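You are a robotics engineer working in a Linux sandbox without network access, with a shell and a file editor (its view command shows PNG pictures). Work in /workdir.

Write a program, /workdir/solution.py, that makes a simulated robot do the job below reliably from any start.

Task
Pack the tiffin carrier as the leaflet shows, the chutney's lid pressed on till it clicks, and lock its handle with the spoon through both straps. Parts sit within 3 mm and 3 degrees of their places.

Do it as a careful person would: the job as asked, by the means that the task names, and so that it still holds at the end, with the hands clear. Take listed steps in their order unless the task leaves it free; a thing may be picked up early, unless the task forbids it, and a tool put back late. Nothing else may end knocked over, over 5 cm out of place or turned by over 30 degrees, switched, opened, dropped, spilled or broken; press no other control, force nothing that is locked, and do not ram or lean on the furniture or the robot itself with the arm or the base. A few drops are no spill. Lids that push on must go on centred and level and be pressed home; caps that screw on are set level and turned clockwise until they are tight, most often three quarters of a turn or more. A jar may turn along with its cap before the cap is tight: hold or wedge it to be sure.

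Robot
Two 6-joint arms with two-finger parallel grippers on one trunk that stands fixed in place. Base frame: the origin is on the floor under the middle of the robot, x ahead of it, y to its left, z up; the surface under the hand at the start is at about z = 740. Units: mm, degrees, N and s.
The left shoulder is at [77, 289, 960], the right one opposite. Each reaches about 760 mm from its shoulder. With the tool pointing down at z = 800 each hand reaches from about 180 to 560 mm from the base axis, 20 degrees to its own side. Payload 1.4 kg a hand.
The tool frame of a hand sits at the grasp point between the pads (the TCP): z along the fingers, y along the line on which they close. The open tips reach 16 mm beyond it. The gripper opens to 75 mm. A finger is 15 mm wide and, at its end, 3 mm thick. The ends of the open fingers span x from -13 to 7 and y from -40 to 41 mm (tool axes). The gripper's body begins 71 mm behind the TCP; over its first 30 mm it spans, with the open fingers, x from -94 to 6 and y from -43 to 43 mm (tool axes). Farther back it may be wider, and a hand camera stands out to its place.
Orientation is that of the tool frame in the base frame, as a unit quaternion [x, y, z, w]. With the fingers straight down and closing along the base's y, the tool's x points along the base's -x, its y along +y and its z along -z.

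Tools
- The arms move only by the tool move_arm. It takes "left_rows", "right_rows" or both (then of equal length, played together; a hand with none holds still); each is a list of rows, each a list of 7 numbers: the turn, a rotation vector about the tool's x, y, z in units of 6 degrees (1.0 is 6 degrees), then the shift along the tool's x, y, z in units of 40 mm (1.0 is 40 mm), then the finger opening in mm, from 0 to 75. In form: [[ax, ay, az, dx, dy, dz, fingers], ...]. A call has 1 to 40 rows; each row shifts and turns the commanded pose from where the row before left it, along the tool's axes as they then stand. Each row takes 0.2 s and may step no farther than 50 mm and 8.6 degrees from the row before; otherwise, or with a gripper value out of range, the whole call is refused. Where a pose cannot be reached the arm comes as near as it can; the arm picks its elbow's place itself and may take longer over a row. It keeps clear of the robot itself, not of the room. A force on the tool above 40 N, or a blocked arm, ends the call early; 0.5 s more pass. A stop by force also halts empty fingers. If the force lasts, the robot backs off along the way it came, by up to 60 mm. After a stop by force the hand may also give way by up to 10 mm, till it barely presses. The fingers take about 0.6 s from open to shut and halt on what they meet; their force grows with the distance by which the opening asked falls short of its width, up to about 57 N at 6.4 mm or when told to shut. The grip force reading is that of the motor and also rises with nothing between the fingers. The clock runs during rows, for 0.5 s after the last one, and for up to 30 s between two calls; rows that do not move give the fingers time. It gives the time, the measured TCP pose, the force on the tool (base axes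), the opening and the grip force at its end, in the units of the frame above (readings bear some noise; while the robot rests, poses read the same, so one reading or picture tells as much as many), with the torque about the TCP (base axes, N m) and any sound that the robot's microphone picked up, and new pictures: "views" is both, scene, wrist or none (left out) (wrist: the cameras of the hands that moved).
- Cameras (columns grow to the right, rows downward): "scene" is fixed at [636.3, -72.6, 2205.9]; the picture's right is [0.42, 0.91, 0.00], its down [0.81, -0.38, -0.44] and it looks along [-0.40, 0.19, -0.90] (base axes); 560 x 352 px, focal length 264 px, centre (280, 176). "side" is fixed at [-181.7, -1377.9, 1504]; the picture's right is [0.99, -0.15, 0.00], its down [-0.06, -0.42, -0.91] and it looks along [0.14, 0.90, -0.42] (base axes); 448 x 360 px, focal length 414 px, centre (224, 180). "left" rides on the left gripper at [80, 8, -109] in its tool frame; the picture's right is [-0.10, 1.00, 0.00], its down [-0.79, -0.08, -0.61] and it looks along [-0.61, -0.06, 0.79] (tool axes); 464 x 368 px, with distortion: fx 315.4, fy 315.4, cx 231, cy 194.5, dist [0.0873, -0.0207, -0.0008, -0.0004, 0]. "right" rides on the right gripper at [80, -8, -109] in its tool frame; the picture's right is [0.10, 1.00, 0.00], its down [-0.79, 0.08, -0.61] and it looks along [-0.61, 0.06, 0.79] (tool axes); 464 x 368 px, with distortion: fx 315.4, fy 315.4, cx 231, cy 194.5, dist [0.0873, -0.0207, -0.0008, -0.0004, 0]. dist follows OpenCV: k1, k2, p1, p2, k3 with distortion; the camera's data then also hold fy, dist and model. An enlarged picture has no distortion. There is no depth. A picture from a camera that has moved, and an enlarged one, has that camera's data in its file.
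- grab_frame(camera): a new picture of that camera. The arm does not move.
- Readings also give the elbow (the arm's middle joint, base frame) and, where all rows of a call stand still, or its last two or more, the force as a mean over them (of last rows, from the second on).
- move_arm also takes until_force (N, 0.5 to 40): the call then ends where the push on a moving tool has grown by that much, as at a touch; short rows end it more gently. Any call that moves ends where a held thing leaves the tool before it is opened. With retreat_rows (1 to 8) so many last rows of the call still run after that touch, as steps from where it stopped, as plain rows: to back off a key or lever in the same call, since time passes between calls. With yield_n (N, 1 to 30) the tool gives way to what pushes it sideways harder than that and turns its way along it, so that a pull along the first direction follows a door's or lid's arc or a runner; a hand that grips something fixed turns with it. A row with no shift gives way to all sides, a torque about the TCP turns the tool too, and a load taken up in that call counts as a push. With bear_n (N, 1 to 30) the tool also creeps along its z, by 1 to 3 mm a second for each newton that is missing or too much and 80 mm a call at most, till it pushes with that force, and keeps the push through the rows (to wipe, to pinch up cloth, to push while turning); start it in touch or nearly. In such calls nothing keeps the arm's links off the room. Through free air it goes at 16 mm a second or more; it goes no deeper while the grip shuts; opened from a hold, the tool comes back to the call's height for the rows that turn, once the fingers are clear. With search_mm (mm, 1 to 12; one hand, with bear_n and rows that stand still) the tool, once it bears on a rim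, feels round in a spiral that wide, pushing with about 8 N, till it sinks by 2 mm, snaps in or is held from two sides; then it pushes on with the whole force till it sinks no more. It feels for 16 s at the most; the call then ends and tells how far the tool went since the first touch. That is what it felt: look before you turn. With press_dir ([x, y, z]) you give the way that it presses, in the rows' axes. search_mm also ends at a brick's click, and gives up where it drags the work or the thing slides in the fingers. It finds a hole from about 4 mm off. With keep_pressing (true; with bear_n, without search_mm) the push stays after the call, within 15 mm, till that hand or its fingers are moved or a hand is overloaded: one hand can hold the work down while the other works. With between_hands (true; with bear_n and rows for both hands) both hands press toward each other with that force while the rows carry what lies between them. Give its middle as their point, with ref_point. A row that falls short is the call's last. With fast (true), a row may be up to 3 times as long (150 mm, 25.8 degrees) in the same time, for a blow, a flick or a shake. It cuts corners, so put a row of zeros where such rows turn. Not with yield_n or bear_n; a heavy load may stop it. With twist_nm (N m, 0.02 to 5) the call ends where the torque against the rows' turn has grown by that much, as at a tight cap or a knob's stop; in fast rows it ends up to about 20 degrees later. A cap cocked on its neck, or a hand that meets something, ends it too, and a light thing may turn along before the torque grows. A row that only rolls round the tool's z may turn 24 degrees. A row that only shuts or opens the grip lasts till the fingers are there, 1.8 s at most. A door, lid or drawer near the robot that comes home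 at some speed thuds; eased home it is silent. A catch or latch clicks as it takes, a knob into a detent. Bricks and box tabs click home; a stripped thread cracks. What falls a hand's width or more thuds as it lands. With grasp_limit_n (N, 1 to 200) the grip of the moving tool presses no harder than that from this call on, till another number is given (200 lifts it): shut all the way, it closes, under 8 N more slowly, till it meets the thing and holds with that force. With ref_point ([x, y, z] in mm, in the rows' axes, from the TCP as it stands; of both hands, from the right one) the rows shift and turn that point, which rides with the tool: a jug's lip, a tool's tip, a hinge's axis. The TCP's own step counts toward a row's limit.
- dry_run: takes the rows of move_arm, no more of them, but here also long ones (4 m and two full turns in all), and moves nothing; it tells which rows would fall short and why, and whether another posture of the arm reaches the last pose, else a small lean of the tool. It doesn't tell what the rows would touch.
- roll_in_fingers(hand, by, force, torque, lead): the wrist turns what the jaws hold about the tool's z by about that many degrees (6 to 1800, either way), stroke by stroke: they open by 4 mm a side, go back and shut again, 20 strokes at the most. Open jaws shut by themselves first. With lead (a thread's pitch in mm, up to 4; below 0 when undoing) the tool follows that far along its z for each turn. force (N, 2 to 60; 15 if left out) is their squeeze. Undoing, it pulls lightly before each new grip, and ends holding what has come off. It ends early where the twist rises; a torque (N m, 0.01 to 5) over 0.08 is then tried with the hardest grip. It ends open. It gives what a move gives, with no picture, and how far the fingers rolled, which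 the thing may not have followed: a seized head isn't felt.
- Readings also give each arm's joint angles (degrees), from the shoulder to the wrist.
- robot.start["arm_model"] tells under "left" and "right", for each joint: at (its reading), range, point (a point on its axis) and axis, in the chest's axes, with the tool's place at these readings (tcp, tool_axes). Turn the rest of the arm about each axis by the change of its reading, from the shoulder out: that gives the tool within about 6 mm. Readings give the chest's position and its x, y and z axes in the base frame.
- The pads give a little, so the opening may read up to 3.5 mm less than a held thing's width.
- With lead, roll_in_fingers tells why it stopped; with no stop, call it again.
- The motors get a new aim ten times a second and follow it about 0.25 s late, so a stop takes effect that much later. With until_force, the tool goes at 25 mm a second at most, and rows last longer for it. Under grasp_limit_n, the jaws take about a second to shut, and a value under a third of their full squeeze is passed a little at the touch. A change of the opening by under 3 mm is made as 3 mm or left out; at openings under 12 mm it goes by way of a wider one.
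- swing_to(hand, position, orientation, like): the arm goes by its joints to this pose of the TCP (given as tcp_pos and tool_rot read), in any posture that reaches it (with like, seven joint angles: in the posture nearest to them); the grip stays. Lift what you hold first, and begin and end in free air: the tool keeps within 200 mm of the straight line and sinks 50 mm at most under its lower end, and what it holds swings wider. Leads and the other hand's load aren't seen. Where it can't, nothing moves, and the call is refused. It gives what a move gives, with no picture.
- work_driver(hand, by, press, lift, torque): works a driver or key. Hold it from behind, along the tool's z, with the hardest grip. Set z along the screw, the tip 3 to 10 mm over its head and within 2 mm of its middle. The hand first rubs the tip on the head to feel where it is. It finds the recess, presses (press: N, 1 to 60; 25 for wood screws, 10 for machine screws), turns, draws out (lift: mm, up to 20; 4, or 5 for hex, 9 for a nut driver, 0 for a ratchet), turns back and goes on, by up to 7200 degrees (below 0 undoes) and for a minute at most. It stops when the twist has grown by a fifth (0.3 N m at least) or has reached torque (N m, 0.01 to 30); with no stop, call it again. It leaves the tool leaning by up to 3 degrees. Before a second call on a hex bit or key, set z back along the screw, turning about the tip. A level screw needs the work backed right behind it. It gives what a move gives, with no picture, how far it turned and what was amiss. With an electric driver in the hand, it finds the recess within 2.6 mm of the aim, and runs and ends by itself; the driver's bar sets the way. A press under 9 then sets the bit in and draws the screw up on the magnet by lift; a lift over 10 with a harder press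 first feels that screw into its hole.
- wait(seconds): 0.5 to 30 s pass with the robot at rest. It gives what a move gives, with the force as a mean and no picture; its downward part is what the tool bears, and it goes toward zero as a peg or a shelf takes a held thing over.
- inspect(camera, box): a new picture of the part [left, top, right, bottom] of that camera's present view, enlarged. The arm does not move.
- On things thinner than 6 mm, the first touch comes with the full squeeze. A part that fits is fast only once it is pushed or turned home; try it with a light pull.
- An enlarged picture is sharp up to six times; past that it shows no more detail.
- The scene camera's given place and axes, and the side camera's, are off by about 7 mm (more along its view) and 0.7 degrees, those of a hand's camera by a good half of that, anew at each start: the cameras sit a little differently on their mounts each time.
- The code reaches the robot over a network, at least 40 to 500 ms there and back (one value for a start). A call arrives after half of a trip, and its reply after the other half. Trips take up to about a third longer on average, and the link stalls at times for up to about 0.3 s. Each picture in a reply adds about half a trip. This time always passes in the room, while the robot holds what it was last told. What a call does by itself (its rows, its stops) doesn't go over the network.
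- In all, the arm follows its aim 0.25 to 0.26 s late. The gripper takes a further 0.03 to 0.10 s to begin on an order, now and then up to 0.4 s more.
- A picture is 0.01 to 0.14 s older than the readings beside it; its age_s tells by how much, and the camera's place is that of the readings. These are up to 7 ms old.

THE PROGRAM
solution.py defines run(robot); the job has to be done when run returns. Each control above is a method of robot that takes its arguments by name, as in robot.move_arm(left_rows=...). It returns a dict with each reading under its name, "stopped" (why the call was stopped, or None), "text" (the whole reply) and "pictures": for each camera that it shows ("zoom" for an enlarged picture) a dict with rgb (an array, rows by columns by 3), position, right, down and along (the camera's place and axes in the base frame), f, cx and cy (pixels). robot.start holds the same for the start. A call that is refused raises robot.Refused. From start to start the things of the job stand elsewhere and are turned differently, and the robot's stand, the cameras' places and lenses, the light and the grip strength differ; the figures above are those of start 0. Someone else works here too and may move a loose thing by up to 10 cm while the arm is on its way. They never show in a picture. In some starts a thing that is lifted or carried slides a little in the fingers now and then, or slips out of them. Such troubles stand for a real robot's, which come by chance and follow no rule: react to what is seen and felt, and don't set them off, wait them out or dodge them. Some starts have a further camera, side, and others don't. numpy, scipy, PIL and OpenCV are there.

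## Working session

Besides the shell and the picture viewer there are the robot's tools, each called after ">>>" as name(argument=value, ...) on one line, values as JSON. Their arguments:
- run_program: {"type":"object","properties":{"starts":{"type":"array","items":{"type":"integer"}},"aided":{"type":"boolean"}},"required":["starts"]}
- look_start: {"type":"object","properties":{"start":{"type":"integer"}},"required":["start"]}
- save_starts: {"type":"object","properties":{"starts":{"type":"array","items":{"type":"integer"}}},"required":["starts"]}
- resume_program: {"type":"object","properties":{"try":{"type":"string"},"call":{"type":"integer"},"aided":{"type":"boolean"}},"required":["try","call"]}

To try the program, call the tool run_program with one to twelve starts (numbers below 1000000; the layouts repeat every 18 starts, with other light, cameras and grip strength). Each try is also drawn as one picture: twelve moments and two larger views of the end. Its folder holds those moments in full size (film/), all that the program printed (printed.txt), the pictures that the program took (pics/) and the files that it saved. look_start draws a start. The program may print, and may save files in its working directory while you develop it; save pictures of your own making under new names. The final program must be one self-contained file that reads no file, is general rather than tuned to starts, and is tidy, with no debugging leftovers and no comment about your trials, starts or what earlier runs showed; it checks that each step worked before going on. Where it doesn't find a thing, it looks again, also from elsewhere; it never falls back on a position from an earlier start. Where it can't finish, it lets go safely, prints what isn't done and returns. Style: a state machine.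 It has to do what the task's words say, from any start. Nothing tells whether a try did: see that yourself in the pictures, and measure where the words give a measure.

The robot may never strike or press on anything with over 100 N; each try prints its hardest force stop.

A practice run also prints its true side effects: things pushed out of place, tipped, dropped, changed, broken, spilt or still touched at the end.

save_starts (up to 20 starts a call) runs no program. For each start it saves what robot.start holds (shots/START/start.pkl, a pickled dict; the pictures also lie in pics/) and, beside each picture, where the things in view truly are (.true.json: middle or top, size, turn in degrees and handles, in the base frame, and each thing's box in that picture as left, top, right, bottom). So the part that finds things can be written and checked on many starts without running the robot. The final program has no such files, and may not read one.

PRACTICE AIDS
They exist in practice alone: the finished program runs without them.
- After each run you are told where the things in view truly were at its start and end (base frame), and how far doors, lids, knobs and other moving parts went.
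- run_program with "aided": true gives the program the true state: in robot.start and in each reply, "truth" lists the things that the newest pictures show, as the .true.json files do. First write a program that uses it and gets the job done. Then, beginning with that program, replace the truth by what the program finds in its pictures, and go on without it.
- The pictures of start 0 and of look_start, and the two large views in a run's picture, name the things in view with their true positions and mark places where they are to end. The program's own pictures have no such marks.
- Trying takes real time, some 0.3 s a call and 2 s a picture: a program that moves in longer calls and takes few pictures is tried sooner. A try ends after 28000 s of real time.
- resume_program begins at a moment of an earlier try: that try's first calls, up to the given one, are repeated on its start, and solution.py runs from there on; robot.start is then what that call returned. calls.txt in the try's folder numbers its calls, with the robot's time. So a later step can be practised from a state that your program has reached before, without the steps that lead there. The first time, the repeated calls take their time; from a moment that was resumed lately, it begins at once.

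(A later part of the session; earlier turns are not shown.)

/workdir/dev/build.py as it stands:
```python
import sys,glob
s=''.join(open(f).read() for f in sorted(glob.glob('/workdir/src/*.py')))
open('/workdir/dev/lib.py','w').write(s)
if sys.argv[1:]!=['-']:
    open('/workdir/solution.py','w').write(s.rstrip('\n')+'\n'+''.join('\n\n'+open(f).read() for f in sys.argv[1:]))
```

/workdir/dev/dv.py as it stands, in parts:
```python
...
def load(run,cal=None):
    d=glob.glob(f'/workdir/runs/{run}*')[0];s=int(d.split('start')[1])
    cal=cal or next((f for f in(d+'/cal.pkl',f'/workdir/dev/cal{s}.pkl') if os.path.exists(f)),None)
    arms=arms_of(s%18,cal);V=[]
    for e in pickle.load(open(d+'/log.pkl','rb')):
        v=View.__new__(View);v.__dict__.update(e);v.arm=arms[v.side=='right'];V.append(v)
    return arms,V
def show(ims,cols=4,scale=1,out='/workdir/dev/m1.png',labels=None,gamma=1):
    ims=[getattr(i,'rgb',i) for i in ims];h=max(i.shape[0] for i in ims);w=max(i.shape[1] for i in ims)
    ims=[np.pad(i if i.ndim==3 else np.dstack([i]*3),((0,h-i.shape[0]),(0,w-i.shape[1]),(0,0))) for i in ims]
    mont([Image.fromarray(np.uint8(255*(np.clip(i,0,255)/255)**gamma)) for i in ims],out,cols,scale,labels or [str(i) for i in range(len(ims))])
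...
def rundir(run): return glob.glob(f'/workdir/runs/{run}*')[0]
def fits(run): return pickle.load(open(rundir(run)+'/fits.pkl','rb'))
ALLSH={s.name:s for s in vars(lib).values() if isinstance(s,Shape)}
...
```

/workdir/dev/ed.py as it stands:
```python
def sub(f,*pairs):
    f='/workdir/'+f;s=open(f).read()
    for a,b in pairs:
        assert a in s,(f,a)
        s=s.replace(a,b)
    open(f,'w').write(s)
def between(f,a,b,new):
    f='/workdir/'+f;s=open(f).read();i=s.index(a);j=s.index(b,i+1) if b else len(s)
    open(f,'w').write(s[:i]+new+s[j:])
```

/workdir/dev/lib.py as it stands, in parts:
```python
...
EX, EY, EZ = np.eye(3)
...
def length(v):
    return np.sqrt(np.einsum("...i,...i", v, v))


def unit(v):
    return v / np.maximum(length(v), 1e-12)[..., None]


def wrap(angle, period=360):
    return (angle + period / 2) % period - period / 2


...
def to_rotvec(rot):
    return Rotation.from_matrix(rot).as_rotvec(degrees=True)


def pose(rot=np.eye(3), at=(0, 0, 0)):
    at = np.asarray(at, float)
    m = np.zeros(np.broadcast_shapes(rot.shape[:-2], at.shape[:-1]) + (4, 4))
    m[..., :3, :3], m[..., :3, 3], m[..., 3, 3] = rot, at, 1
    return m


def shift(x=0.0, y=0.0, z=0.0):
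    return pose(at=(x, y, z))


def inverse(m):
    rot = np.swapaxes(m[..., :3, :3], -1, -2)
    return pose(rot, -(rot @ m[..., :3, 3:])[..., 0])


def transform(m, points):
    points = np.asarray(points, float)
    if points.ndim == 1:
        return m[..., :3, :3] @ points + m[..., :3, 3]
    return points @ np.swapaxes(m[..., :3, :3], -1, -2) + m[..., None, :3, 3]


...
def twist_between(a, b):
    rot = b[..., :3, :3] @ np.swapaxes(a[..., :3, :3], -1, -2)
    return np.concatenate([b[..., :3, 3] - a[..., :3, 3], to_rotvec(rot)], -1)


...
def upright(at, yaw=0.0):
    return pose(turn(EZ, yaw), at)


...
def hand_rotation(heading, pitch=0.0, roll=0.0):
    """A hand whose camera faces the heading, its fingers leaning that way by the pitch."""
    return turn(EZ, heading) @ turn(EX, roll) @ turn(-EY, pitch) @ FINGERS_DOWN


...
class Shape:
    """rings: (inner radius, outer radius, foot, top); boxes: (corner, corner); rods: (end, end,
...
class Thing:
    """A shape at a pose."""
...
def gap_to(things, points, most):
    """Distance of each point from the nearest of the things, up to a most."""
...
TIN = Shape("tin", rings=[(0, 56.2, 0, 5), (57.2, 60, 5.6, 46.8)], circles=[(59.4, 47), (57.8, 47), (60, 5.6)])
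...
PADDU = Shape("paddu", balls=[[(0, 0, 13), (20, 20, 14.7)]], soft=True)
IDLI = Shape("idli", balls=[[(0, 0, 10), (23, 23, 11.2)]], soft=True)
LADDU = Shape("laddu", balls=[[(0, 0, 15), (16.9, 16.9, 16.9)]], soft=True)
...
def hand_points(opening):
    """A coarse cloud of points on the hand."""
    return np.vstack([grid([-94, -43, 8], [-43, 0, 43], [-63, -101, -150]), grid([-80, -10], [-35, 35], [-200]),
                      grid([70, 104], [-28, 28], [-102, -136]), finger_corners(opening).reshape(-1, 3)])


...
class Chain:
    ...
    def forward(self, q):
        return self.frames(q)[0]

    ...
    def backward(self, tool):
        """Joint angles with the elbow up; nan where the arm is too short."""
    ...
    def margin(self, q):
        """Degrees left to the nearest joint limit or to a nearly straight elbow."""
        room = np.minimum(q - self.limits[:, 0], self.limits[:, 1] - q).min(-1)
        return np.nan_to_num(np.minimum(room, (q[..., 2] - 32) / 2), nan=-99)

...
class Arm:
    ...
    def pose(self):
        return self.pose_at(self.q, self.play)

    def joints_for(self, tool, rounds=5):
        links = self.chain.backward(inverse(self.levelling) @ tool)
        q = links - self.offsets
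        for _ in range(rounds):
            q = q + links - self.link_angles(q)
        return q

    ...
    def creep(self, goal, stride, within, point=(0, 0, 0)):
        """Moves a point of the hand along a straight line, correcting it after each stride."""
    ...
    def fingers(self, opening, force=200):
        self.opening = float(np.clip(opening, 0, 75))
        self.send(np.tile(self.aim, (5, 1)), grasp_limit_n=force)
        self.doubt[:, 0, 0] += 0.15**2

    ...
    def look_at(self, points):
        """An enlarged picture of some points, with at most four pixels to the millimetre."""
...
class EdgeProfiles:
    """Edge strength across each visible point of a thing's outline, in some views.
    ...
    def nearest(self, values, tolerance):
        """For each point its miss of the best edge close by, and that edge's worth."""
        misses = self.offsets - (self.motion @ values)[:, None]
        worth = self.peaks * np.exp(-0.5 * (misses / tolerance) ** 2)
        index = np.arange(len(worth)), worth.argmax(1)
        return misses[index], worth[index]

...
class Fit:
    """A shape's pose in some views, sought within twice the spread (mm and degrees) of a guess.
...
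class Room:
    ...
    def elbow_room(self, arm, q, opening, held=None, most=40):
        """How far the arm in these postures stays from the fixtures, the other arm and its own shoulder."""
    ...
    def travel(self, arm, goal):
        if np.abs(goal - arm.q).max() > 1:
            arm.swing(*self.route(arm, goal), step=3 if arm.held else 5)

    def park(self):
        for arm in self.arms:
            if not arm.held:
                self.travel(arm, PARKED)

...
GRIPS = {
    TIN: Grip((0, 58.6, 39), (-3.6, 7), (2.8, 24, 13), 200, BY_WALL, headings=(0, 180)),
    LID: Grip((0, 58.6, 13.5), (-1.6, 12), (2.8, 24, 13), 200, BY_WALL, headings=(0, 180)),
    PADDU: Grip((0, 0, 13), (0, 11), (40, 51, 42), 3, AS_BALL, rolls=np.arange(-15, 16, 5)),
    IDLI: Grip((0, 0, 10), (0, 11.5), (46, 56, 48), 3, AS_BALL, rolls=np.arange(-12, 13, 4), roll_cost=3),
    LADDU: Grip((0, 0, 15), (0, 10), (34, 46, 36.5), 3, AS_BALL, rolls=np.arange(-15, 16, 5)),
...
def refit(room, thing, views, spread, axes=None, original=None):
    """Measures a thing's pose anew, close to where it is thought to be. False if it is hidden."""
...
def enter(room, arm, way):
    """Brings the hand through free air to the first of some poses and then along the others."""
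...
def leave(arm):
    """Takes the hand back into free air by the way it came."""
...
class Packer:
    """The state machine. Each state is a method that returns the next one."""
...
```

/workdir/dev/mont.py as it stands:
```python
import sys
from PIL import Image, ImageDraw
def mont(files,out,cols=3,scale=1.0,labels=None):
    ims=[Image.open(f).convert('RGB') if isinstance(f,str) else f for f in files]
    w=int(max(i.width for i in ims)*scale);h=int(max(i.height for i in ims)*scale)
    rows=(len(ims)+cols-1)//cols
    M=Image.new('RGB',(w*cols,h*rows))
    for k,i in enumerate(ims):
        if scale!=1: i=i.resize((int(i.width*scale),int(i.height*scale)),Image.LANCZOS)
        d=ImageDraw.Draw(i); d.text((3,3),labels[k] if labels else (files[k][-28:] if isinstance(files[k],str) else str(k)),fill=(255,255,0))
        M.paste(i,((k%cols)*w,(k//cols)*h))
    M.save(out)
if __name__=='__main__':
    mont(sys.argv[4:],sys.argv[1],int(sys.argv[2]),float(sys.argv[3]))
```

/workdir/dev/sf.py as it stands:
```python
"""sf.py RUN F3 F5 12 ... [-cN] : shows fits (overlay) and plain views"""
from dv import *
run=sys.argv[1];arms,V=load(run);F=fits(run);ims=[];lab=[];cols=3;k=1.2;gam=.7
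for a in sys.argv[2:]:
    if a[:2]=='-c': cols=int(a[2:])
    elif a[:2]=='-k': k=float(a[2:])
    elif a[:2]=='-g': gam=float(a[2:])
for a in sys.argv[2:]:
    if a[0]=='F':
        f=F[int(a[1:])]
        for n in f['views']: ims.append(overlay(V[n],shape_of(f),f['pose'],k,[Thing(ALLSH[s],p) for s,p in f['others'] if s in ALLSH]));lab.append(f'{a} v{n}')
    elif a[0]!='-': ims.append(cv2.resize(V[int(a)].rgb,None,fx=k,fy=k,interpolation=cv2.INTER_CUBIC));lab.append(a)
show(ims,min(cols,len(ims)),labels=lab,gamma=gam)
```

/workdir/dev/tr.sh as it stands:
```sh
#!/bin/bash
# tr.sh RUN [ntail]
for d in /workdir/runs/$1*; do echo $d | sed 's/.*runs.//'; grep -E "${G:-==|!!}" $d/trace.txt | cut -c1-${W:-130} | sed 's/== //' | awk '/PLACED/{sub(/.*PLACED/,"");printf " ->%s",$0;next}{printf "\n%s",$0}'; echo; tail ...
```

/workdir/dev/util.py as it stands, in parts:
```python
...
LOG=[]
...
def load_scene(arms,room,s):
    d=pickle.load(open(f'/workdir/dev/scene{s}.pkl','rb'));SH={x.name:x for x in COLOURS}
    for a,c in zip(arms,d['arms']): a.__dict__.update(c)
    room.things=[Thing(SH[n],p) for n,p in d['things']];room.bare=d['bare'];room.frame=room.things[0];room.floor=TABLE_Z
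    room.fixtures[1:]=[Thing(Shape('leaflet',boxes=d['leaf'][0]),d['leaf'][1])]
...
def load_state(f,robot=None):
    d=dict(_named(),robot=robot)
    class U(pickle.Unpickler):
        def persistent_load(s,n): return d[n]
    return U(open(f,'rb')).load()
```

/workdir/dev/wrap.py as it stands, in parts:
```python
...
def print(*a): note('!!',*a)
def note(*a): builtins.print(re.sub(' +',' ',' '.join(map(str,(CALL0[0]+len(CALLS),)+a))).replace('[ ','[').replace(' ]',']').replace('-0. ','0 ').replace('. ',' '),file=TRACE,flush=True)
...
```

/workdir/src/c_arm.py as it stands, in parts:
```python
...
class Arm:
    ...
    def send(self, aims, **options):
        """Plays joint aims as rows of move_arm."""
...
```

>>> resume_program(try="024_start0", call=225)

```text
start 0: the program ran to its end; ended at 1210 s after 369 calls; force stops 0; side effects: none; picture: runs/025_start0/film.png
truly, at the start (base frame, mm): carrier frame middle [400.0, 45.0, 824.0], turned -77.0 degrees; tiffin tin middle [242.0, 222.0, 763.0], turned 77.0 degrees; tiffin tin middle [258.0, 403.0, 763.0], turned 105.0 degrees; tiffin tin middle [424.0, 420.0, 763.0], turned 96.0 degrees; shallow tiffin lid middle [396.0, 254.0, 748.0], turned 90.0 degrees; fried paddu dumpling middle [223.0, -103.0, 757.0], turned -90.0 degrees; fried paddu dumpling middle [301.0, -208.0, 757.0], turned -8.0 degrees; fried paddu dumpling middle [393.0, -349.0, 753.0], turned -135.0 degrees; fried paddu dumpling middle [550.0, -273.0, 753.0], turned 15.0 degrees; small idli middle [297.0, -79.0, 754.0], turned 14.0 degrees; small idli middle [204.0, -273.0, 754.0], turned 3.0 degrees; small idli middle [391.0, -93.0, 754.0], turned -115.0 degrees; boondi laddu middle [376.0, -195.0, 759.0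], turned 169.0 degrees; boondi laddu middle [503.0, -190.0, 755.0], turned 53.0 degrees; chutney cup middle [225.0, 79.0, 754.0], turned 62.0 degrees; carrier handle middle [558.0, 207.0, 763.0], turned 84.0 degrees
truly, at the end (base frame, mm): carrier frame middle [401.0, 43.0, 824.0], turned -79.0 degrees; tiffin tin middle [242.0, 222.0, 763.0], turned 77.0 degrees; tiffin tin middle [403.0, 42.0, 809.0], turned 87.0 degrees; shallow tiffin lid middle [396.0, 254.0, 748.0], turned 90.0 degrees; fried paddu dumpling middle [385.0, 15.0, 761.0], turned -14.0 degrees; fried paddu dumpling middle [376.0, 60.0, 761.0], turned -8.0 degrees; fried paddu dumpling middle [419.0, 70.0, 761.0], turned -144.0 degrees; fried paddu dumpling middle [428.0, 23.0, 761.0], turned -24.0 degrees; small idli middle [384.0, 64.0, 800.0], turned -33.0 degrees; small idli middle [204.0, -274.0, 754.0], turned 3.0 degrees; small idli middle [393.0, 15.0, 800.0], turned 94.0 degrees; boondi laddu middle [376.0, -196.0, 759.0], turned 169.0 degrees; boondi laddu middle [503.0, -190.0, 755.0], turned 53.0 degrees; chutney cup middle [225.0, 79.0, 754.0], turned 62.0 degrees; carrier handle middle [558.0, 207.0, 763.0], turned 84.0 degrees; long locking spoon middle [572.0, -79.0, 756.0], turned -90.0 degrees
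```

```bash
cd /workdir; dev/tr.sh 025 12
```

```text
025_start0

250 !! OFF [2.4 -2.1 0.6] t0.0 
252 MOVE 4 paddu l 3,40,-10 7,40,-10 m-13.8 
301 !! OFF [2.3 2.3 0.3] t0.0 
302 MOVE 4 paddu l -23,30,-10 -18,30,-10 m-18.6  -> [0.7 -0.9 -0.5] t0.0 
342 MOVE 5 tin l -60,10,0 -89,10,0 m-0.2 
395 !! OFF [-0.1 1.1 2.9] t0.7 
397 MOVE 5 tin l -109,10,1 -89,10,0 m-3.2  -> [0.8 1.5 1.6] t0.4 
469 MOVE 6 idli l -20,10,-12 -69,10,-12 m-3.6  -> [1 0.5 -0.1] t0.0 
517 MOVE 7 idli l -160,-10,4 51,-10,4 m-2.8  -> [-0.6 0.2 -0.6] t0.0 
578 MOVE 8 idli r -70,-5,-8 135,-5,-8 m-1.0 RELAY
586 !! Setback: the right arm was stopped: out of reach
592 MOVE 8 idli l -90,45,-4 16,45,-4 m-3.7 
594 !! Setback: the left arm was stopped: out of reach
582 settle 1.1 r [210.3 -274.4 795.9] [-0.6 -0.9 -0.2 0.2 0.2 -0.3] F [0 0.2 1.4]
583 F89 idli [52] [205.6 -273.1 744.5] d [0.4 0.3 -0.2 0 0 -0.] sup 1.00 seen 1.00 [0.1 0.3 0.6 0 0 0.]
585 settle 0.7 r [208.6 -274.4 780.8] [0.3 -0.6 0.2 0 0 0.5] F [2.9 0.5 -0.8]
586 !! Setback: the right arm was stopped: out of reach
586 -- recover 72
588 settle 1.2 r [211.5 -274.5 802.7] [-0.9 0.8 0 0.1 -0.4 0.3] F [0.9 0.4 -1.1]
589 settle 1.4 r [214.4 -275 830.5] [1.4 -0.1 -0.3 0.2 -0.3 -0.5] F [0.5 0.3 -2.2]
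591 fingers r (75,) 75.1 0.1
591 -- choose 72
592 == MOVE 8 idli l -90,45,-4 16,45,-4 m-3.7 
593 fingers l (56,) 56.0 0.0
594 !! Setback: the left arm was stopped: out of reach
```

```bash
cd /workdir/dev; export OMP_NUM_THREADS=1 OPENBLAS_NUM_THREADS=1; cat > t19.py <<'E'
from dv import *
C=pickle.load(open(rundir('025')+'/calls.pkl','rb'))
for i in (586,594): print(C[i-226][2]['text'])
p,n=load_state(rundir('025')+'/state0586_recover.pkl');a=p.arms[1];print(p.room.elbow_room(a,a.q[None],56),gap_to(p.room.fixtures,transform(a.chain.forward(a.q),hand_points(56)),50).min(),twist_between(a.chain.forward(a.q),a.pose))
E
python3 t19.py; awk '$1>225 && $1<251 || $1>380&&$1<396 || $1>462&&$1<470' ../runs/025_start0/trace.txt | cut -c1-125
```

```text
time: 1175.5
left_tcp_pos: [353.7, 437.1, 1110.2]
left_tool_rot: [-0.206, 0.917, 0.071, 0.335]
left_force: [2.8, 1.1, 3.2]
left_wrist_torque: [-0.11, 0.04, 0.03]
left_gripper_width: 75.1
left_finger_force: 0.1
left_joint angles: [-25.3, -10.3, 0.0, 90.0, 60.2, 89.6, 0.2]
left_elbow: [34.9, 287.9, 1220.1]
right_tcp_pos: [203.0, -272.8, 776.5]
right_tool_rot: [0.556, 0.823, -0.053, -0.098]
right_force: [-1.0, -0.6, 2.2]
right_wrist_torque: [-0.03, 0.04, 0.04]
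right_gripper_width: 56.0
right_finger_force: 0.1
right_joint angles: [-5.0, 12.2, 0.0, 148.7, 31.9, 89.8, 63.1]
right_elbow: [135.9, -307.0, 1217.9]
right hand out of reach, approached as far as the arm can: row 4 (row 4: the arm would meet the robot's body; short by 4.0 mm and 0.0 degrees)
right joints allow a turn about the tool's z of: [0.0, -130.0]
chest position: [-0.2, -0.1, 959.9]
chest axes: [[1.0, 0.0, 0.0], [0.0, 1.0, 0.0], [0.0, 0.0, 1.0]]
time: 1209.7
left_tcp_pos: [215.7, -236.2, 830.9]
left_tool_rot: [0.632, 0.67, -0.293, 0.258]
left_force: [0.9, -1.1, 0.9]
left_wrist_torque: [0.14, 0.05, 0.08]
left_gripper_width: 56.0
left_finger_force: 0.0
left_joint angles: [70.0, 43.8, 0.0, 88.3, 4.1, 74.4, -10.3]
left_elbow: [129.1, 110.0, 1150.8]
left hand out of reach, approached as far as the arm can: row 35 (row 35: the arm would meet the robot's body; short by 8.0 mm and 1.0 degrees)
right_tcp_pos: [353.6, -439.9, 1109.7]
right_tool_rot: [0.206, 0.917, -0.078, 0.332]
right_force: [0.6, 0.0, -1.6]
right_wrist_torque: [-0.01, -0.04, -0.01]
right_gripper_width: 75.1
right_finger_force: 0.0
right_joint angles: [-25.3, -10.0, 0.0, 89.9, 60.2, 90.3, -0.1]
right_elbow: [37.1, -288.8, 1220.2]
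left joints allow a turn about the tool's z of: [0.0, -20.0]
chest position: [-0.2, -0.1, 959.9]
chest axes: [[1.0, 0.0, 0.0], [0.0, 1.0, 0.0], [0.0, 0.0, 1.0]]
[27.07] 27.536930024528715 [ 5.52 -1.37 -1.43  0.31 -3.74 -1.76]
229 settle 0.8 r [424.9 29.1 826.] [-0.7 -0.3 0.1 0 0 -0.3] F [1.8 1.7 0.1]
232 settle 2.5 r [424.4 28.8 810.1] [-1.7 -0.2 -1.8 -0.1 0 0.1] F [1.8 2 -0.8]
235 settle 1.9 r [424.6 28.9 794.1] [-1.2 -1 -1 -0.5 -0.2 0.1] F [-2.2 -3.1 -0.9]
237 settle 0.3 r [424.9 29.1 778.] [0.1 0 -0.3 -0.1 -0.2 0.1] F [-2.3 -3.1 -0.5]
238 F0 tin [0] [402.3 44.1 743.1] d [0.1 0.2 0.1 0 0 -0.] sup 0.92 seen 0.49 [0.1 0.1 0.1 0 0 0.]
238 F1 frame [0] [401.7 44.8 739.8] d [0 0 0 0 0 0.] sup 0.00 seen 0.02 [0.7 0.7 0 0 0 1.5]
238 settle 0.5 r [424.9 29.3 778.1] [0 -0.3 -0.3 -0.1 -0.2 0.1] F [-2.3 -3.1 -0.5]
239 fingers r (42,) 42.3 0.1
241 settle 3.8 r [424.7 29 805.2] [-1.3 -1.2 -3.4 -0.4 0.4 0.] F [0.2 -0.7 -1.1]
243 settle 1.1 r [424.7 29 833.] [0.4 0.9 -0.6 0.4 -0.3 0.] F [-2.1 -1.1 0.]
245 -- check 1
246 fingers r (75,) 75.1 0.1
250 F2 tin [1] [402.2 43.8 742.8] d [-0.2 -0.3 -0.3 0 0 0.] sup 0.98 seen 0.77 [0.2 0.1 0.3 0 0 0.]
250 F3 tin [2] [402.4 44.5 743.] d [0.2 0.7 0.2 0 0 0.] sup 0.93 seen 0.61 [0.1 0.3 0.3 0 0 0.]
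250 F4 frame [1, 2] [401.2 44 739.4] d [-0.3 -0.4 0 0 0 -1.] sup 0.86 seen 0.43 [0.1 0.1 0 0 0 0.1]
250 F5 paddu [1, 2] [426.9 23.2 748.3] d [-2.1 -3.1 0.9 0 0 -0.] sup 0.99 seen 2.00 [0.1 0.1 0.2 0 0 0.]
250 F6 paddu [1, 2] [374.4 62 749.] d [0.3 0.6 1.7 0 0 -0.] sup 0.96 seen 1.44 [0.1 0.1 0.2 0 0 0.]
250 F7 paddu [1, 2] [384.3 17.3 749.] d [-0.1 0.9 1.7 0 0 -0.] sup 0.99 seen 2.00 [0.1 0.1 0.2 0 0 0.]
250 F8 paddu [1, 2] [417.6 72.1 748.5] d [0 -0.1 1.6 0 0 0.] sup 0.99 seen 1.52 [0.1 0.1 0.2 0 0 0.]
250 !! OFF [2.4 -2.1 0.6] t0.0 
250 -- choose 4
381 settle 3.5 l [344.6 46.2 828.2] [1.5 -0.9 2.6 -0.2 -0.3 0.] F [-2.9 1.8 -0.2]
382 fingers l (13,) 13.3 0.1
384 settle 2.3 l [346.2 45.5 857.4] [0.8 0.1 2.2 0.1 -0.3 0.] F [-0.4 1.7 1.3]
385 settle 0.8 l [346.2 45.5 884.2] [0.6 -0.2 -0.5 0.1 -0.4 0.] F [-0.7 -0.7 -2.6]
386 settle 1.9 l [346.2 45.5 910.9] [1.4 0.3 -1.2 0.2 -0.3 0.1] F [-0.4 -0.9 -2.1]
387 settle 1.0 l [346.2 45.5 937.6] [-0.2 0.2 0.9 -0.2 -0.3 -0.] F [0 0.2 -2.4]
388 settle 1.6 l [346.2 45.5 964.3] [0.6 -0.4 -1.4 0.2 0.2 0.] F [-4 3.1 -2.3]
390 -- check 24
391 fingers l (75,) 74.7 0.0
395 F45 tin [24] [403.8 42 739.8] d [0.5 -1 -2.6 0 0 0.] sup 0.97 seen 0.28 [0.2 0.4 0.6 0 0 0.]
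395 F46 tin [25] [404.5 43.2 738.3] d [0.7 1.2 -1.4 0 0 -0.] sup 0.86 seen 0.49 [0.4 0.2 0.6 0 0 0.]
395 F47 frame [24, 25] [402.3 42.1 736.5] d [-0.6 0.1 0 0 0 0.1] sup 0.91 seen 1.28 [0.2 0.1 0 0 0 0.2]
395 F48 tin [24, 25] [404.1 42.3 784.7] d [-0.8 1.3 1.5 -0.1 -0.7 0.] sup 0.95 seen 1.56 [0.2 0.2 0.2 0.3 0.3 0.]
395 !! OFF [-0.1 1.1 2.9] t0.7 
395 -- choose 27
463 fingers l (75,) 75.1 0.1
467 F59 tin [33] [403.3 41.8 740.2] d [1.7 0.3 -0.9 0 0 0.] sup 0.93 seen 0.44 [0.2 0.4 0.6 0 0 0.]
467 F60 tin [34] [404.6 43.6 739.8] d [1.3 1.7 -0.4 0 0 -0.] sup 0.96 seen 0.35 [0.3 0.3 0.6 0 0 0.]
467 F61 frame [33, 34] [402.3 42.3 736.9] d [-0.9 -0.2 0 0 0 0.1] sup 0.91 seen 1.32 [0.1 0.2 0 0 0 0.1]
467 F62 tin [33, 34] [404.5 41.6 783.8] d [0.1 0.3 0.4 -0.2 -0.3 0.] sup 0.97 seen 1.52 [0.2 0.2 0.2 0.2 0.3 0.]
467 == PLACED [0.8 1.5 1.6] t0.4 
467 -- choose 37
469 == MOVE 6 idli l -20,10,-12 -69,10,-12 m-3.6 
```

```bash
cd /workdir/dev; export OMP_NUM_THREADS=1 OPENBLAS_NUM_THREADS=1; awk '$1>204 && $1<226' ../runs/024_start0/trace.txt | cut -c1-125 | grep -v -e "--" -e frame -e tin; awk '$1>251 && $1<302' ../runs/025_start0/trace.txt | cut -c1-125 | grep -v -e "--" -e frame; python3 sf.py 025 0 3 4 5 8 9 -c3 -k1
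```

```text
205 fingers r (51,) 50.9 0.1
207 F49 paddu [31] [552 -271.2 738.8] d [1.8 0.3 -0.2 0 0 0.] sup 1.00 seen 1.00 [0.6 0.3 0.6 0 0 0.]
209 settle 0.9 r [535.9 -275 789.2] [0.9 -0.3 -0.2 0.1 -0.1 0.1] F [0.2 -0.3 -0.6]
210 F50 paddu [32] [552.4 -271.8 738.4] d [0.4 -0.5 -0.4 0 0 -0.] sup 1.00 seen 1.00 [0.7 0.3 0.5 0 0 0.]
211 settle 1.1 r [541.8 -274.2 774.9] [0.3 -0.4 0.9 -0.1 -0.1 -0.3] F [-4.1 -1.5 0.6]
212 settle 1.0 r [546.8 -273.1 760.8] [-0.5 -0.8 0.4 0 0 -0.1] F [-3.6 -0.4 3.2]
213 fingers r (31, 3) 33.3 5.0
215 settle 2.3 r [535.9 -275.7 797.2] [0 -2.3 0.2 -0.1 -0.4 0.2] F [5.3 0.7 -1.8]
216 settle 1.7 r [524 -278.5 821.4] [1.7 0 0 0.1 -0.2 -0.2] F [4.6 0.8 -1.9]
218 F51 paddu [33] [530.5 -277.5 799.6] d [0.1 -0.2 0.1 0 0 0.] sup 0.93 seen 0.66 [0.5 0.1 0.7 0 0 0.]
225 F54 paddu [35] [430.3 29.3 814.8] d [-1.6 1 0.3 0 0 0.] sup 0.93 seen 0.64 [0.5 0.1 0.7 0 0 0.]
252 == MOVE 4 paddu l 3,40,-10 7,40,-10 m-13.8 
253 fingers l (42,) 41.9 0.0
256 F9 paddu [3] [427.9 22.5 748.1] d [1 -0.7 -0.2 0 0 -0.] sup 0.98 seen 0.80 [0.7 0.1 0.5 0 0 0.]
259 settle 0.7 l [420.8 23.6 799.4] [0.3 -0.6 0.3 -0.3 0.2 0.] F [0.7 -0.9 -1.1]
260 F10 paddu [4] [429.5 23.1 747.9] d [1.5 0.7 -0.3 0 0 -0.] sup 1.00 seen 0.72 [0.8 0.1 0.4 0 0 0.]
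261 settle 1.1 l [421.7 23.7 784.4] [-0.7 0.8 -0.3 0.2 0.3 0.1] F [0.1 0.4 1.9]
262 settle 0.8 l [422.3 24.3 769.2] [-0.1 -0.6 -0.5 0.2 -0.1 -0.1] F [0 -1 1.6]
263 fingers l (31, 3) 32.9 4.1
264 settle 0.3 l [422.3 23.9 796.4] [-0.2 0.1 0.1 -0.2 0 -0.2] F [-1.1 0.5 -1.9]
265 settle 0.3 l [422.3 24.3 824.2] [-0.2 0.1 0.2 -0.2 -0.2 -0.1] F [-0.1 1.1 -1.7]
268 F11 paddu [5] [427.7 23 905.4] d [0.5 -0.3 0.8 0 0 -0.] sup 0.92 seen 0.58 [0.5 0.1 0.7 0 0 0.]
270 F12 tin [6] [404.6 43.5 742.3] d [2.4 -0.3 -0.4 0 0 -0.] sup 0.93 seen 0.62 [0.3 0.2 0.3 0 0 0.]
273 F14 paddu [7] [431 26.4 812.6] d [0.2 -0.2 0.3 0 0 0.] sup 0.84 seen 0.59 [0.5 0.1 0.7 0 0 0.]
276 settle 0.7 l [422.5 26.2 823.9] [-0.1 -0.4 -0.5 -0.1 0.4 -0.2] F [-0.6 0.9 -3.1]
277 settle 1.1 l [422.4 26 807.6] [0.2 0.4 1.1 -0.1 0.1 0.1] F [-0.1 -0.4 0.3]
278 settle 0.6 l [422.4 26.1 791.7] [-0.1 0.6 -0.1 -0.1 0 0.1] F [-0.7 -0.1 1.]
281 settle 1.6 l [422.5 26.2 775.9] [1.3 -0.5 0.5 -0.3 -0.1 0.1] F [0.8 -1.5 -0.3]
282 F15 tin [8] [408.1 41.9 743.4] d [3.5 -1.6 1 0 0 -0.] sup 0.92 seen 0.37 [0.3 0.1 0.1 0 0 0.]
290 settle 1.0 l [426 24.6 776.9] [-0.9 0.2 0.6 -0.2 -0.4 -0.3] F [-1 0.3 0.1]
291 fingers l (42,) 41.9 0.1
293 settle 1.2 l [424.6 25.5 804.] [-0.3 -0.2 1.1 0 -0.1 -0.1] F [-1.1 0.4 -0.4]
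294 settle 2.0 l [424.6 25.5 830.9] [0.9 -1.7 0.6 0 0 -0.1] F [0.1 1.1 -3.]
297 fingers l (75,) 74.9 0.1
301 F17 tin [9] [402.7 42.9 743.] d [-5.4 0.9 -0.4 0 0 0.] sup 0.96 seen 0.77 [0.2 0.1 0.3 0 0 0.]
301 F18 tin [10] [401.9 44 743.3] d [-0.8 1.2 0.4 0 0 0.] sup 0.89 seen 0.67 [0.2 0.3 0.3 0 0 0.]
301 F20 paddu [9, 10] [431.5 22.8 748.3] d [4 -2.6 -0.3 0 0 -0.] sup 0.97 seen 1.72 [0.1 0.1 0.2 0 0 0.]
301 F21 paddu [9, 10] [376.5 60.4 748.4] d [1.6 -0.7 -0.8 0 0 0.] sup 0.98 seen 1.70 [0.1 0.1 0.2 0 0 0.]
301 F22 paddu [9, 10] [385.8 15.7 748.6] d [1 -0.7 -0.6 0 0 -0.] sup 0.97 seen 2.00 [0.1 0.1 0.2 0 0 0.]
301 F23 paddu [9, 10] [419.4 70.1 748.3] d [1.3 -1 -0.4 0 0 0.] sup 0.98 seen 1.47 [0.1 0.1 0.2 0 0 0.]
301 !! OFF [2.3 2.3 0.3] t0.0 
```

View /workdir/dev/m1.png

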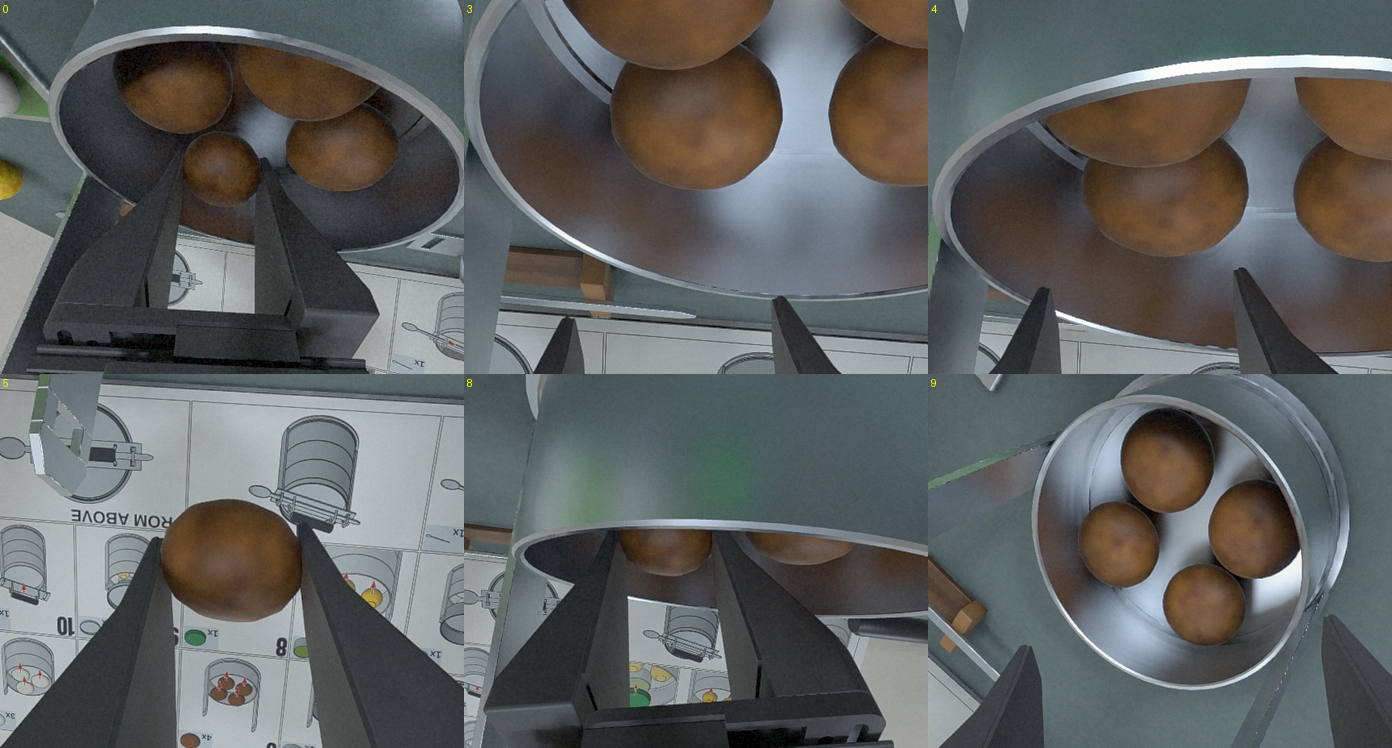

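```bash
cd /workdir/dev; export OMP_NUM_THREADS=1 OPENBLAS_NUM_THREADS=1; cat > t20.py <<'E'
from dv import *
from scipy.optimize import least_squares
def edgepts(sh,T,v,others):
    e=EdgeProfiles(sh,T,[v],np.ones(6),pose(at=transform(T,sh.middle)),others,0)
    m,w=e.nearest(np.zeros(7),1.5);return e,m,w
for run in('024','025'):
    arms,V=load(run);F=fits(run)
    for n,f in enumerate(F):
        sh=ALLSH.get(f['shape'])
        if sh and sh.soft and len(f['views'])==2 and f['support']>.9:
            o=''
            for i in f['views']:
                v=V[i];oth=[Thing(ALLSH[s],p) for s,p in f['others']]
                top=max((t for t in oth if t.shape is TIN and length((t.pose-f['pose'])[:2,3])<50),key=lambda t:t.pose[2,3])
                if not hasattr(v,'anch'):
                    t=Fit(TIN,top.pose,[v],[2,2,1,0,0,0],[t for t in oth if t is not top]);v.pose=top.pose@inverse(t.pose)@v.pose;v.anch=1
                e,m,w=edgepts(sh,f['pose'],v,oth)
                ray=unit(transform(f['pose'],sh.middle)-v.pose[:3,3]);a=unit(np.cross(ray,EZ));b=np.cross(ray,a)
                A=np.c_[e.motion[:,:3]@a,e.motion[:,:3]@b,e.motion[:,6]/.8]
                x=np.linalg.lstsq(A*w[:,None],m*w,rcond=None)[0];o+=' %5.1f%% (el %d, %d)'%(x[2],np.degrees(np.arcsin(-ray[2])),len(m))
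            print(run,n,sh.name,o)
E
python3 t20.py
```

```text
024 21 paddu   -1.0% (el 62, 58)  -0.3% (el 49, 49)
024 33 paddu   -1.0% (el 62, 64)  -1.6% (el 66, 64)
024 34 paddu   -1.1% (el 65, 47)  -2.3% (el 68, 64)
024 46 paddu   -0.2% (el 46, 59)   0.3% (el 51, 31)
024 47 paddu   -0.9% (el 53, 47)   1.1% (el 46, 33)
024 48 paddu   -1.0% (el 56, 38)  -0.2% (el 41, 64)
025 5 paddu   -0.9% (el 60, 64)  -0.5% (el 45, 64)
025 6 paddu   -1.6% (el 72, 56)  -0.2% (el 47, 36)
025 7 paddu   -1.8% (el 67, 64)  -0.4% (el 42, 64)
025 8 paddu   -0.4% (el 63, 64)  -1.0% (el 52, 33)
025 20 paddu   -1.1% (el 54, 64)  -0.6% (el 43, 46)
025 21 paddu   -1.3% (el 65, 52)   0.5% (el 43, 56)
025 22 paddu   -1.3% (el 62, 64)  -0.1% (el 39, 64)
025 23 paddu   -1.3% (el 56, 64)  -0.4% (el 48, 30)
025 35 paddu   -0.9% (el 46, 56)  -0.9% (el 61, 64)
025 36 paddu   -0.9% (el 55, 38)  -1.1% (el 60, 64)
025 37 paddu   -0.8% (el 52, 50)  -0.5% (el 56, 64)
025 38 paddu   -1.3% (el 48, 59)  -0.9% (el 67, 45)
025 86 idli    0.1% (el 64, 54)  -0.6% (el 45, 64)
025 87 idli    0.2% (el 62, 64)  -0.6% (el 50, 43)
```

```bash
cd /workdir/dev; export OMP_NUM_THREADS=1 OPENBLAS_NUM_THREADS=1; cat > t20.py <<'E'
"""support function of food by normal elevation: t20.py name run..."""
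from dv import *
sh=ALLSH[sys.argv[1]];R=[];k=0
for run in sys.argv[2:]:
    arms,V=load(run);F=fits(run)
    for n,f in enumerate(F):
        if f['shape']==sh.name and len(f['views'])==2 and f['support']>.9:
            for i in f['views']:
                v=V[i];oth=[Thing(ALLSH[s],p) for s,p in f['others']]
                top=max((t for t in oth if t.shape is TIN and length((t.pose-f['pose'])[:2,3])<50),key=lambda t:t.pose[2,3])
                if not hasattr(v,'anch'):
                    t=Fit(TIN,top.pose,[v],[2,2,1,0,0,0],[t for t in oth if t is not top]);v.pose=top.pose@inverse(t.pose)@v.pose;v.anch=1
                T=f['pose'].copy();T[2,3]=top.pose[2,3]+5
                e=EdgeProfiles(sh,T,[v],np.ones(6),pose(at=transform(T,sh.middle)),oth,0);m,w=e.nearest(np.zeros(7),3)
                s=length(e.motion[:,:3]);N=e.motion[:,:3]/s[:,None];sg=np.sign(e.motion[:,6])
                R+=[(k,*(nn*g),mm*g/ss,ww) for nn,g,mm,ss,ww in zip(N,sg,m,s,w)]
            k+=1
R=np.array(R);phi=np.degrees(np.arcsin(R[:,3]));knots=np.arange(-50,51,10)
A=np.zeros((len(R),2*k+len(knots)));I=np.arange(len(R));A[I,2*R[:,0].astype(int)]=R[:,1];A[I,2*R[:,0].astype(int)+1]=R[:,2]
A[:,2*k:]=np.array([np.interp(phi,knots,e) for e in np.eye(len(knots))]).T;w=R[:,5].copy()
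for _ in range(6):
    x=np.linalg.lstsq(A*w[:,None],R[:,4]*w,rcond=None)[0];r=R[:,4]-A@x;w=R[:,5]/(1+(r/.25)**2)**.5
print(knots);print(x[2*k:],np.median(abs(r)),k)
E
python3 t20.py paddu 024 025; python3 t20.py idli 025; python3 - <<'E'
import json,glob
for s in range(18):
    seen={}
    for f in glob.glob(f'/workdir/shots/{s}/pics/*.true.json'):
        for t in json.load(open(f))['things']: seen[tuple(t['centre'])]=t
    print(s,' '.join('%s%s@%.0f'%(t['name'].split()[1][0],'/'.join('%g'%x for x in t['size']),t['centre'][2]-740) for t in seen.values() if t['name'].split()[1][:2] in('pa','id','la') and (s<1 or round(t['centre'][2]-t['size'][2]/2-740) not in(0,4) or t['size'][2] not in(26,20,30))))
E
```

```text
[-50 -40 -30 -20 -10   0  10  20  30  40  50]
[-0.13 -0.17  0.23 -0.27 -0.23 -0.2  -0.44 -0.23 -0.23 -0.31  0.64] 0.17113319579586384 18
[-50 -40 -30 -20 -10   0  10  20  30  40  50]
[-4.83  0.32  0.21  0.38  0.14 -0.11 -0.3  -0.15 -0.21 -0.84 -0.55] 0.0789292838628381 2
0 p40/38/26@17 p40/38/26@17 p40/38/26@13 p40/38/26@13 i46/44/20@14 i46/44/20@14 i46/44/20@14 l34/32/30@19 l34/32/30@15
1 
2 
3 
4 p40/38/26@15
5 i46/44/20@13
6 p40/38/26@15
7 
8 
9 p40/38/26@15
10 
11 l34/32/30@16
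12 i46/44/20@13
13 
14 
15 
16 p40/38/26@14 p40/38/26@15 i46/44/20@13
17 p40/38/26@14 i46/44/20@13
```

```bash
cd /workdir; cat > dev/e11.py <<'E'
def run(robot):
    p=Packer(robot);load_scene(p.arms,p.room,0);room=p.room;room.park();a=p.arms[1];out=[]
    for sh,xy,pitch in((PADDU,(301,-208),0),(IDLI,(391,-93),20),(LADDU,(376,-195),10)):
        t=min((t for t in room.things if t.shape is sh),key=lambda t:length(t.pose[:2,3]-xy));g=GRIPS[sh]
        tool=pose(hand_rotation(0.,float(pitch),0.),t.middle)@shift(0,0,-11)
        a.fingers(g.approach);enter(room,a,[shift(z=70)@tool]);old=t.pose
        refit(room,t,[a.look_at(t.skin)],[2,2,.5,0,0,0]);tool=t.pose@inverse(old)@tool
        a.creep(tool,30,.8);n=[len(LOG)];a.look_at(t.skin)
        for w in(-2.5,-5.6,-9):
            a.fingers(g.width+w,3);a.look_at(t.skin)
        a.fingers(g.approach);a.look_at(t.skin);leave(a);out.append((sh.name,t.pose,n[0]))
    pickle.dump(out,open('out.pkl','wb'));a.fingers(75);room.park();R=[]
    for a in p.arms:
        room.travel(a,a.joints_for(pose(hand_rotation(0.),[330,a.sign*150,1000])));a.fingers(50)
        T0=a.chain.forward(a.aim)
        for k in range(130):
            while 1:
                h,pi,y,z=room.rng.uniform([-150,-15,-480,760],[150,45,480,930]);T=pose(hand_rotation(h,pi),[310,y,z]);E=shift(-170,0,0)@T
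                if a.chain.margin(a.chain.backward(np.array([T,shift(-100,0,0)@T]))).min()>3: break
            rows=[]
            for s in(inverse(T0)@T,inverse(T)@E): rows.append([*(to_rotvec(s[:3,:3])/6),*(s[:3,3]/40),50])
            try: R.append((a.side,T,robot.r.dry_run(**{a.side+'_rows':np.array(rows).tolist()})['text']))
            except robot.Refused as e: note('refused',e)
        a.fingers(75);room.park()
    pickle.dump(R,open('dry.pkl','wb'))
E
python3 dev/build.py dev/util.py dev/e11.py dev/wrap.py
```

```text
(no output)
```

>>> run_program(starts=[0])

```text
start 0: the program crashed; ended at 30 s after 17 calls; force stops 0; side effects: tf paddu1 is still touched; picture: runs/026_start0/film.png
truly, at the start (base frame, mm): carrier frame middle [400.0, 45.0, 824.0], turned -77.0 degrees; tiffin tin middle [242.0, 222.0, 763.0], turned 77.0 degrees; tiffin tin middle [258.0, 403.0, 763.0], turned 105.0 degrees; tiffin tin middle [424.0, 420.0, 763.0], turned 96.0 degrees; shallow tiffin lid middle [396.0, 254.0, 748.0], turned 90.0 degrees; fried paddu dumpling middle [223.0, -103.0, 757.0], turned -90.0 degrees; fried paddu dumpling middle [301.0, -208.0, 757.0], turned -8.0 degrees; fried paddu dumpling middle [393.0, -349.0, 753.0], turned -135.0 degrees; fried paddu dumpling middle [550.0, -273.0, 753.0], turned 15.0 degrees; small idli middle [297.0, -79.0, 754.0], turned 14.0 degrees; small idli middle [204.0, -273.0, 754.0], turned 3.0 degrees; small idli middle [391.0, -93.0, 754.0], turned -115.0 degrees; boondi laddu middle [376.0, -195.0, 759.0], turned 169.0 degrees; boondi laddu middle [503.0, -190.0, 755.0], turned 53.0 degrees; chutney cup middle [225.0, 79.0, 754.0], turned 62.0 degrees; carrier handle middle [558.0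, 207.0, 763.0], turned 84.0 degrees
truly, at the end (base frame, mm): carrier frame middle [400.0, 45.0, 824.0], turned -77.0 degrees; tiffin tin middle [242.0, 222.0, 763.0], turned 77.0 degrees; tiffin tin middle [258.0, 403.0, 763.0], turned 105.0 degrees; tiffin tin middle [424.0, 420.0, 763.0], turned 96.0 degrees; shallow tiffin lid middle [396.0, 254.0, 748.0], turned 90.0 degrees; fried paddu dumpling middle [223.0, -103.0, 757.0], turned -90.0 degrees; fried paddu dumpling middle [301.0, -208.0, 757.0], turned -8.0 degrees; fried paddu dumpling middle [393.0, -349.0, 753.0], turned -135.0 degrees; fried paddu dumpling middle [550.0, -273.0, 753.0], turned 15.0 degrees; small idli middle [297.0, -79.0, 754.0], turned 14.0 degrees; small idli middle [391.0, -93.0, 754.0], turned -115.0 degrees; boondi laddu middle [376.0, -195.0, 759.0], turned 169.0 degrees; boondi laddu middle [503.0, -190.0, 755.0], turned 53.0 degrees; chutney cup middle [225.0, 79.0, 754.0], turned 62.0 degrees; carrier handle middle [558.0, 207.0, 763.0], turned 84.0 degrees; long locking spoon middle [572.0, -79.0, 756.0], turned -90.0 degrees
Traceback (most recent call last):
  File "solution.py", line 2164, in run
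    try: _run(Spy(robot))
         ~~~~^^^^^^^^^^^^
  File "solution.py", line 2111, in run
    a.fingers(g.width+w,3);a.look_at(t.skin)
    ~~~~~~~~~^^^^^^^^^^^^^
  File "solution.py", line 2149, in new
    r=old(*a,**k);after(r,*a,**k);return r
  File "solution.py", line 589, in fingers
    self.send(np.tile(self.aim, (5, 1)), grasp_limit_n=force)
    ~~~~~~~~~^^^^^^^^^^^^^^^^^^^^^^^^^^^^^^^^^^^^^^^^^^^^^^^^
  File "solution.py", line 484, in send
    raise Setback("the %s arm was stopped: %s" % (self.side, self.reply["stopped"] or "out of reach"))
<run_path>.Setback: the right arm was stopped: stopped in row 4 (right hand): the held thing left the tool; the commanded pose is now the measured one
```

```bash
cd /workdir/dev; export OMP_NUM_THREADS=1 OPENBLAS_NUM_THREADS=1; cut -c1-140 ../runs/026_start0/trace.txt; python3 - <<'E'
from dv import *
C=pickle.load(open(rundir('026')+'/calls.pkl','rb'));print([(c[2].get('right_gripper_width'),c[2].get('right_finger_force')) for c in C[-7:]])
arms,V=load('026');T=fits('026')[0]['pose']
for v in V[1:]:
    w=min(v.width/2+.4,20);sh=Shape('p',balls=[[(0,0,13),(20,w,14.7)]],soft=True);P=upright(T[:3,3],0.)
    f=Fit(sh,P,[v],[1,1,.01,0,0,0]);e=EdgeProfiles(sh,f.pose,[v],np.ones(6),pose(at=transform(f.pose,sh.middle)),(),0);m,wt=e.nearest(np.zeros(7),3)
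    s=length(e.motion[:,:3]);N=e.motion[:,:3]/s[:,None]*np.sign(e.motion[:,6:]);d=m/s*np.sign(e.motion[:,6]);a=np.degrees(np.arctan2(N[:,1],N[:,0]*1.25))
    print(v.width,f.pose[:3,3]-T[:3,3],np.array([np.median(d[abs(wrap(a-k,360))<16]) for k in range(-180,180,30)]))
show(V[1:],2,1.3)
E
```

```text
3 fingers r (51,) 50.9 0.0
5 F0 paddu [0] [302.8 -207 743.2] d [1.2 -0.5 0 0 0 0.] sup 1.00 seen 1.00 [0.2 0.1 0.5 0 0 0.]
11 settle 0.7 r [303.2 -206.3 815.] [0.3 0 -0.7 0.2 -0.4 -0.1] F [0.8 -1 0.4]
12 settle 0.3 r [303 -206.6 790.9] [0 0.1 0.2 0 -0.1 -0.] F [-0.1 -1 1.6]
15 settle 0.4 r [302.8 -207 766.8] [-0.1 -0.3 -0.2 0.1 -0.5 -0.] F [2.2 1.5 -1.4]
17 !! move_arm stopped in row 4 (right hand): the held thing left the tool; the commanded pose is now the measured one ['stopped in row 4 (r
[(50.9, 0.1), (50.9, 0.0), (50.9, 0.1), (50.9, 0.1), (50.9, 0.1), (None, None), (38.0, 1.0)]
50.9 [-0.17  0.35 -0.  ] [-0.   -0.01 -0.14 -0.05 -0.25 -0.21 -0.   -0.09  0.06 -0.17 -0.24 -0.1 ]
```

```bash
cd /workdir; cat > /tmp/e.py <<'E'
import sys; sys.path.insert(0,'/workdir/dev')
from ed import *
sub('src/c_arm.py',("""        self.send(np.tile(self.aim, (5, 1)), grasp_limit_n=force)
""","""        for _ in range(3):
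            with suppress(Setback):
                self.send(np.tile(self.aim, (5, 1)), grasp_limit_n=force)
                break
"""))
sub('dev/e11.py',("(-2.5,-5.6,-9)","(-5.6,-9)"))
E
python3 /tmp/e.py; python3 dev/build.py dev/util.py dev/e11.py dev/wrap.py
```

```text
(no output)
```

>>> run_program(starts=[0])

```text
start 0: the program crashed; ended at 82 s after 57 calls; force stops 0; side effects: none; picture: runs/027_start0/film.png
truly, at the start (base frame, mm): carrier frame middle [400.0, 45.0, 824.0], turned -77.0 degrees; tiffin tin middle [242.0, 222.0, 763.0], turned 77.0 degrees; tiffin tin middle [258.0, 403.0, 763.0], turned 105.0 degrees; tiffin tin middle [424.0, 420.0, 763.0], turned 96.0 degrees; shallow tiffin lid middle [396.0, 254.0, 748.0], turned 90.0 degrees; fried paddu dumpling middle [223.0, -103.0, 757.0], turned -90.0 degrees; fried paddu dumpling middle [301.0, -208.0, 757.0], turned -8.0 degrees; fried paddu dumpling middle [393.0, -349.0, 753.0], turned -135.0 degrees; fried paddu dumpling middle [550.0, -273.0, 753.0], turned 15.0 degrees; small idli middle [297.0, -79.0, 754.0], turned 14.0 degrees; small idli middle [204.0, -273.0, 754.0], turned 3.0 degrees; small idli middle [391.0, -93.0, 754.0], turned -115.0 degrees; boondi laddu middle [376.0, -195.0, 759.0], turned 169.0 degrees; boondi laddu middle [503.0, -190.0, 755.0], turned 53.0 degrees; chutney cup middle [225.0, 79.0, 754.0], turned 62.0 degrees; carrier handle middle [558.0, 207.0, 763.0], turned 84.0 degrees
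truly, at the end (base frame, mm): carrier frame middle [400.0, 45.0, 824.0], turned -77.0 degrees; tiffin tin middle [242.0, 222.0, 763.0], turned 77.0 degrees; tiffin tin middle [258.0, 403.0, 763.0], turned 105.0 degrees; tiffin tin middle [424.0, 420.0, 763.0], turned 96.0 degrees; shallow tiffin lid middle [396.0, 254.0, 748.0], turned 90.0 degrees; fried paddu dumpling middle [223.0, -103.0, 757.0], turned -90.0 degrees; fried paddu dumpling middle [301.0, -207.0, 757.0], turned -8.0 degrees; fried paddu dumpling middle [393.0, -349.0, 753.0], turned -135.0 degrees; fried paddu dumpling middle [550.0, -273.0, 753.0], turned 15.0 degrees; small idli middle [297.0, -79.0, 754.0], turned 14.0 degrees; small idli middle [391.0, -93.0, 754.0], turned -115.0 degrees; boondi laddu middle [350.0, -273.0, 759.0], turned 173.0 degrees; boondi laddu middle [503.0, -190.0, 755.0], turned 53.0 degrees; chutney cup middle [225.0, 79.0, 754.0], turned 62.0 degrees; carrier handle middle [558.0, 207.0, 763.0], turned 84.0 degrees; long locking spoon middle [572.0, -79.0, 756.0], turned -90.0 degrees
Traceback (most recent call last):
  File "solution.py", line 2167, in run
    try: _run(Spy(robot))
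         ~~~~^^^^^^^^^^^^
  File "solution.py", line 2111, in run
    refit(room,t,[a.look_at(t.skin)],[2,2,.5,0,0,0]);tool=t.pose@inverse(old)@tool
    ~~~~~^^^^^^^^^^^^^^^^^^^^^^^^^^^^^^^^^^^^^^^^^^^
  File "solution.py", line 1564, in refit
    raise Lost(thing)
<run_path>.Lost: the laddu is not where it was
```

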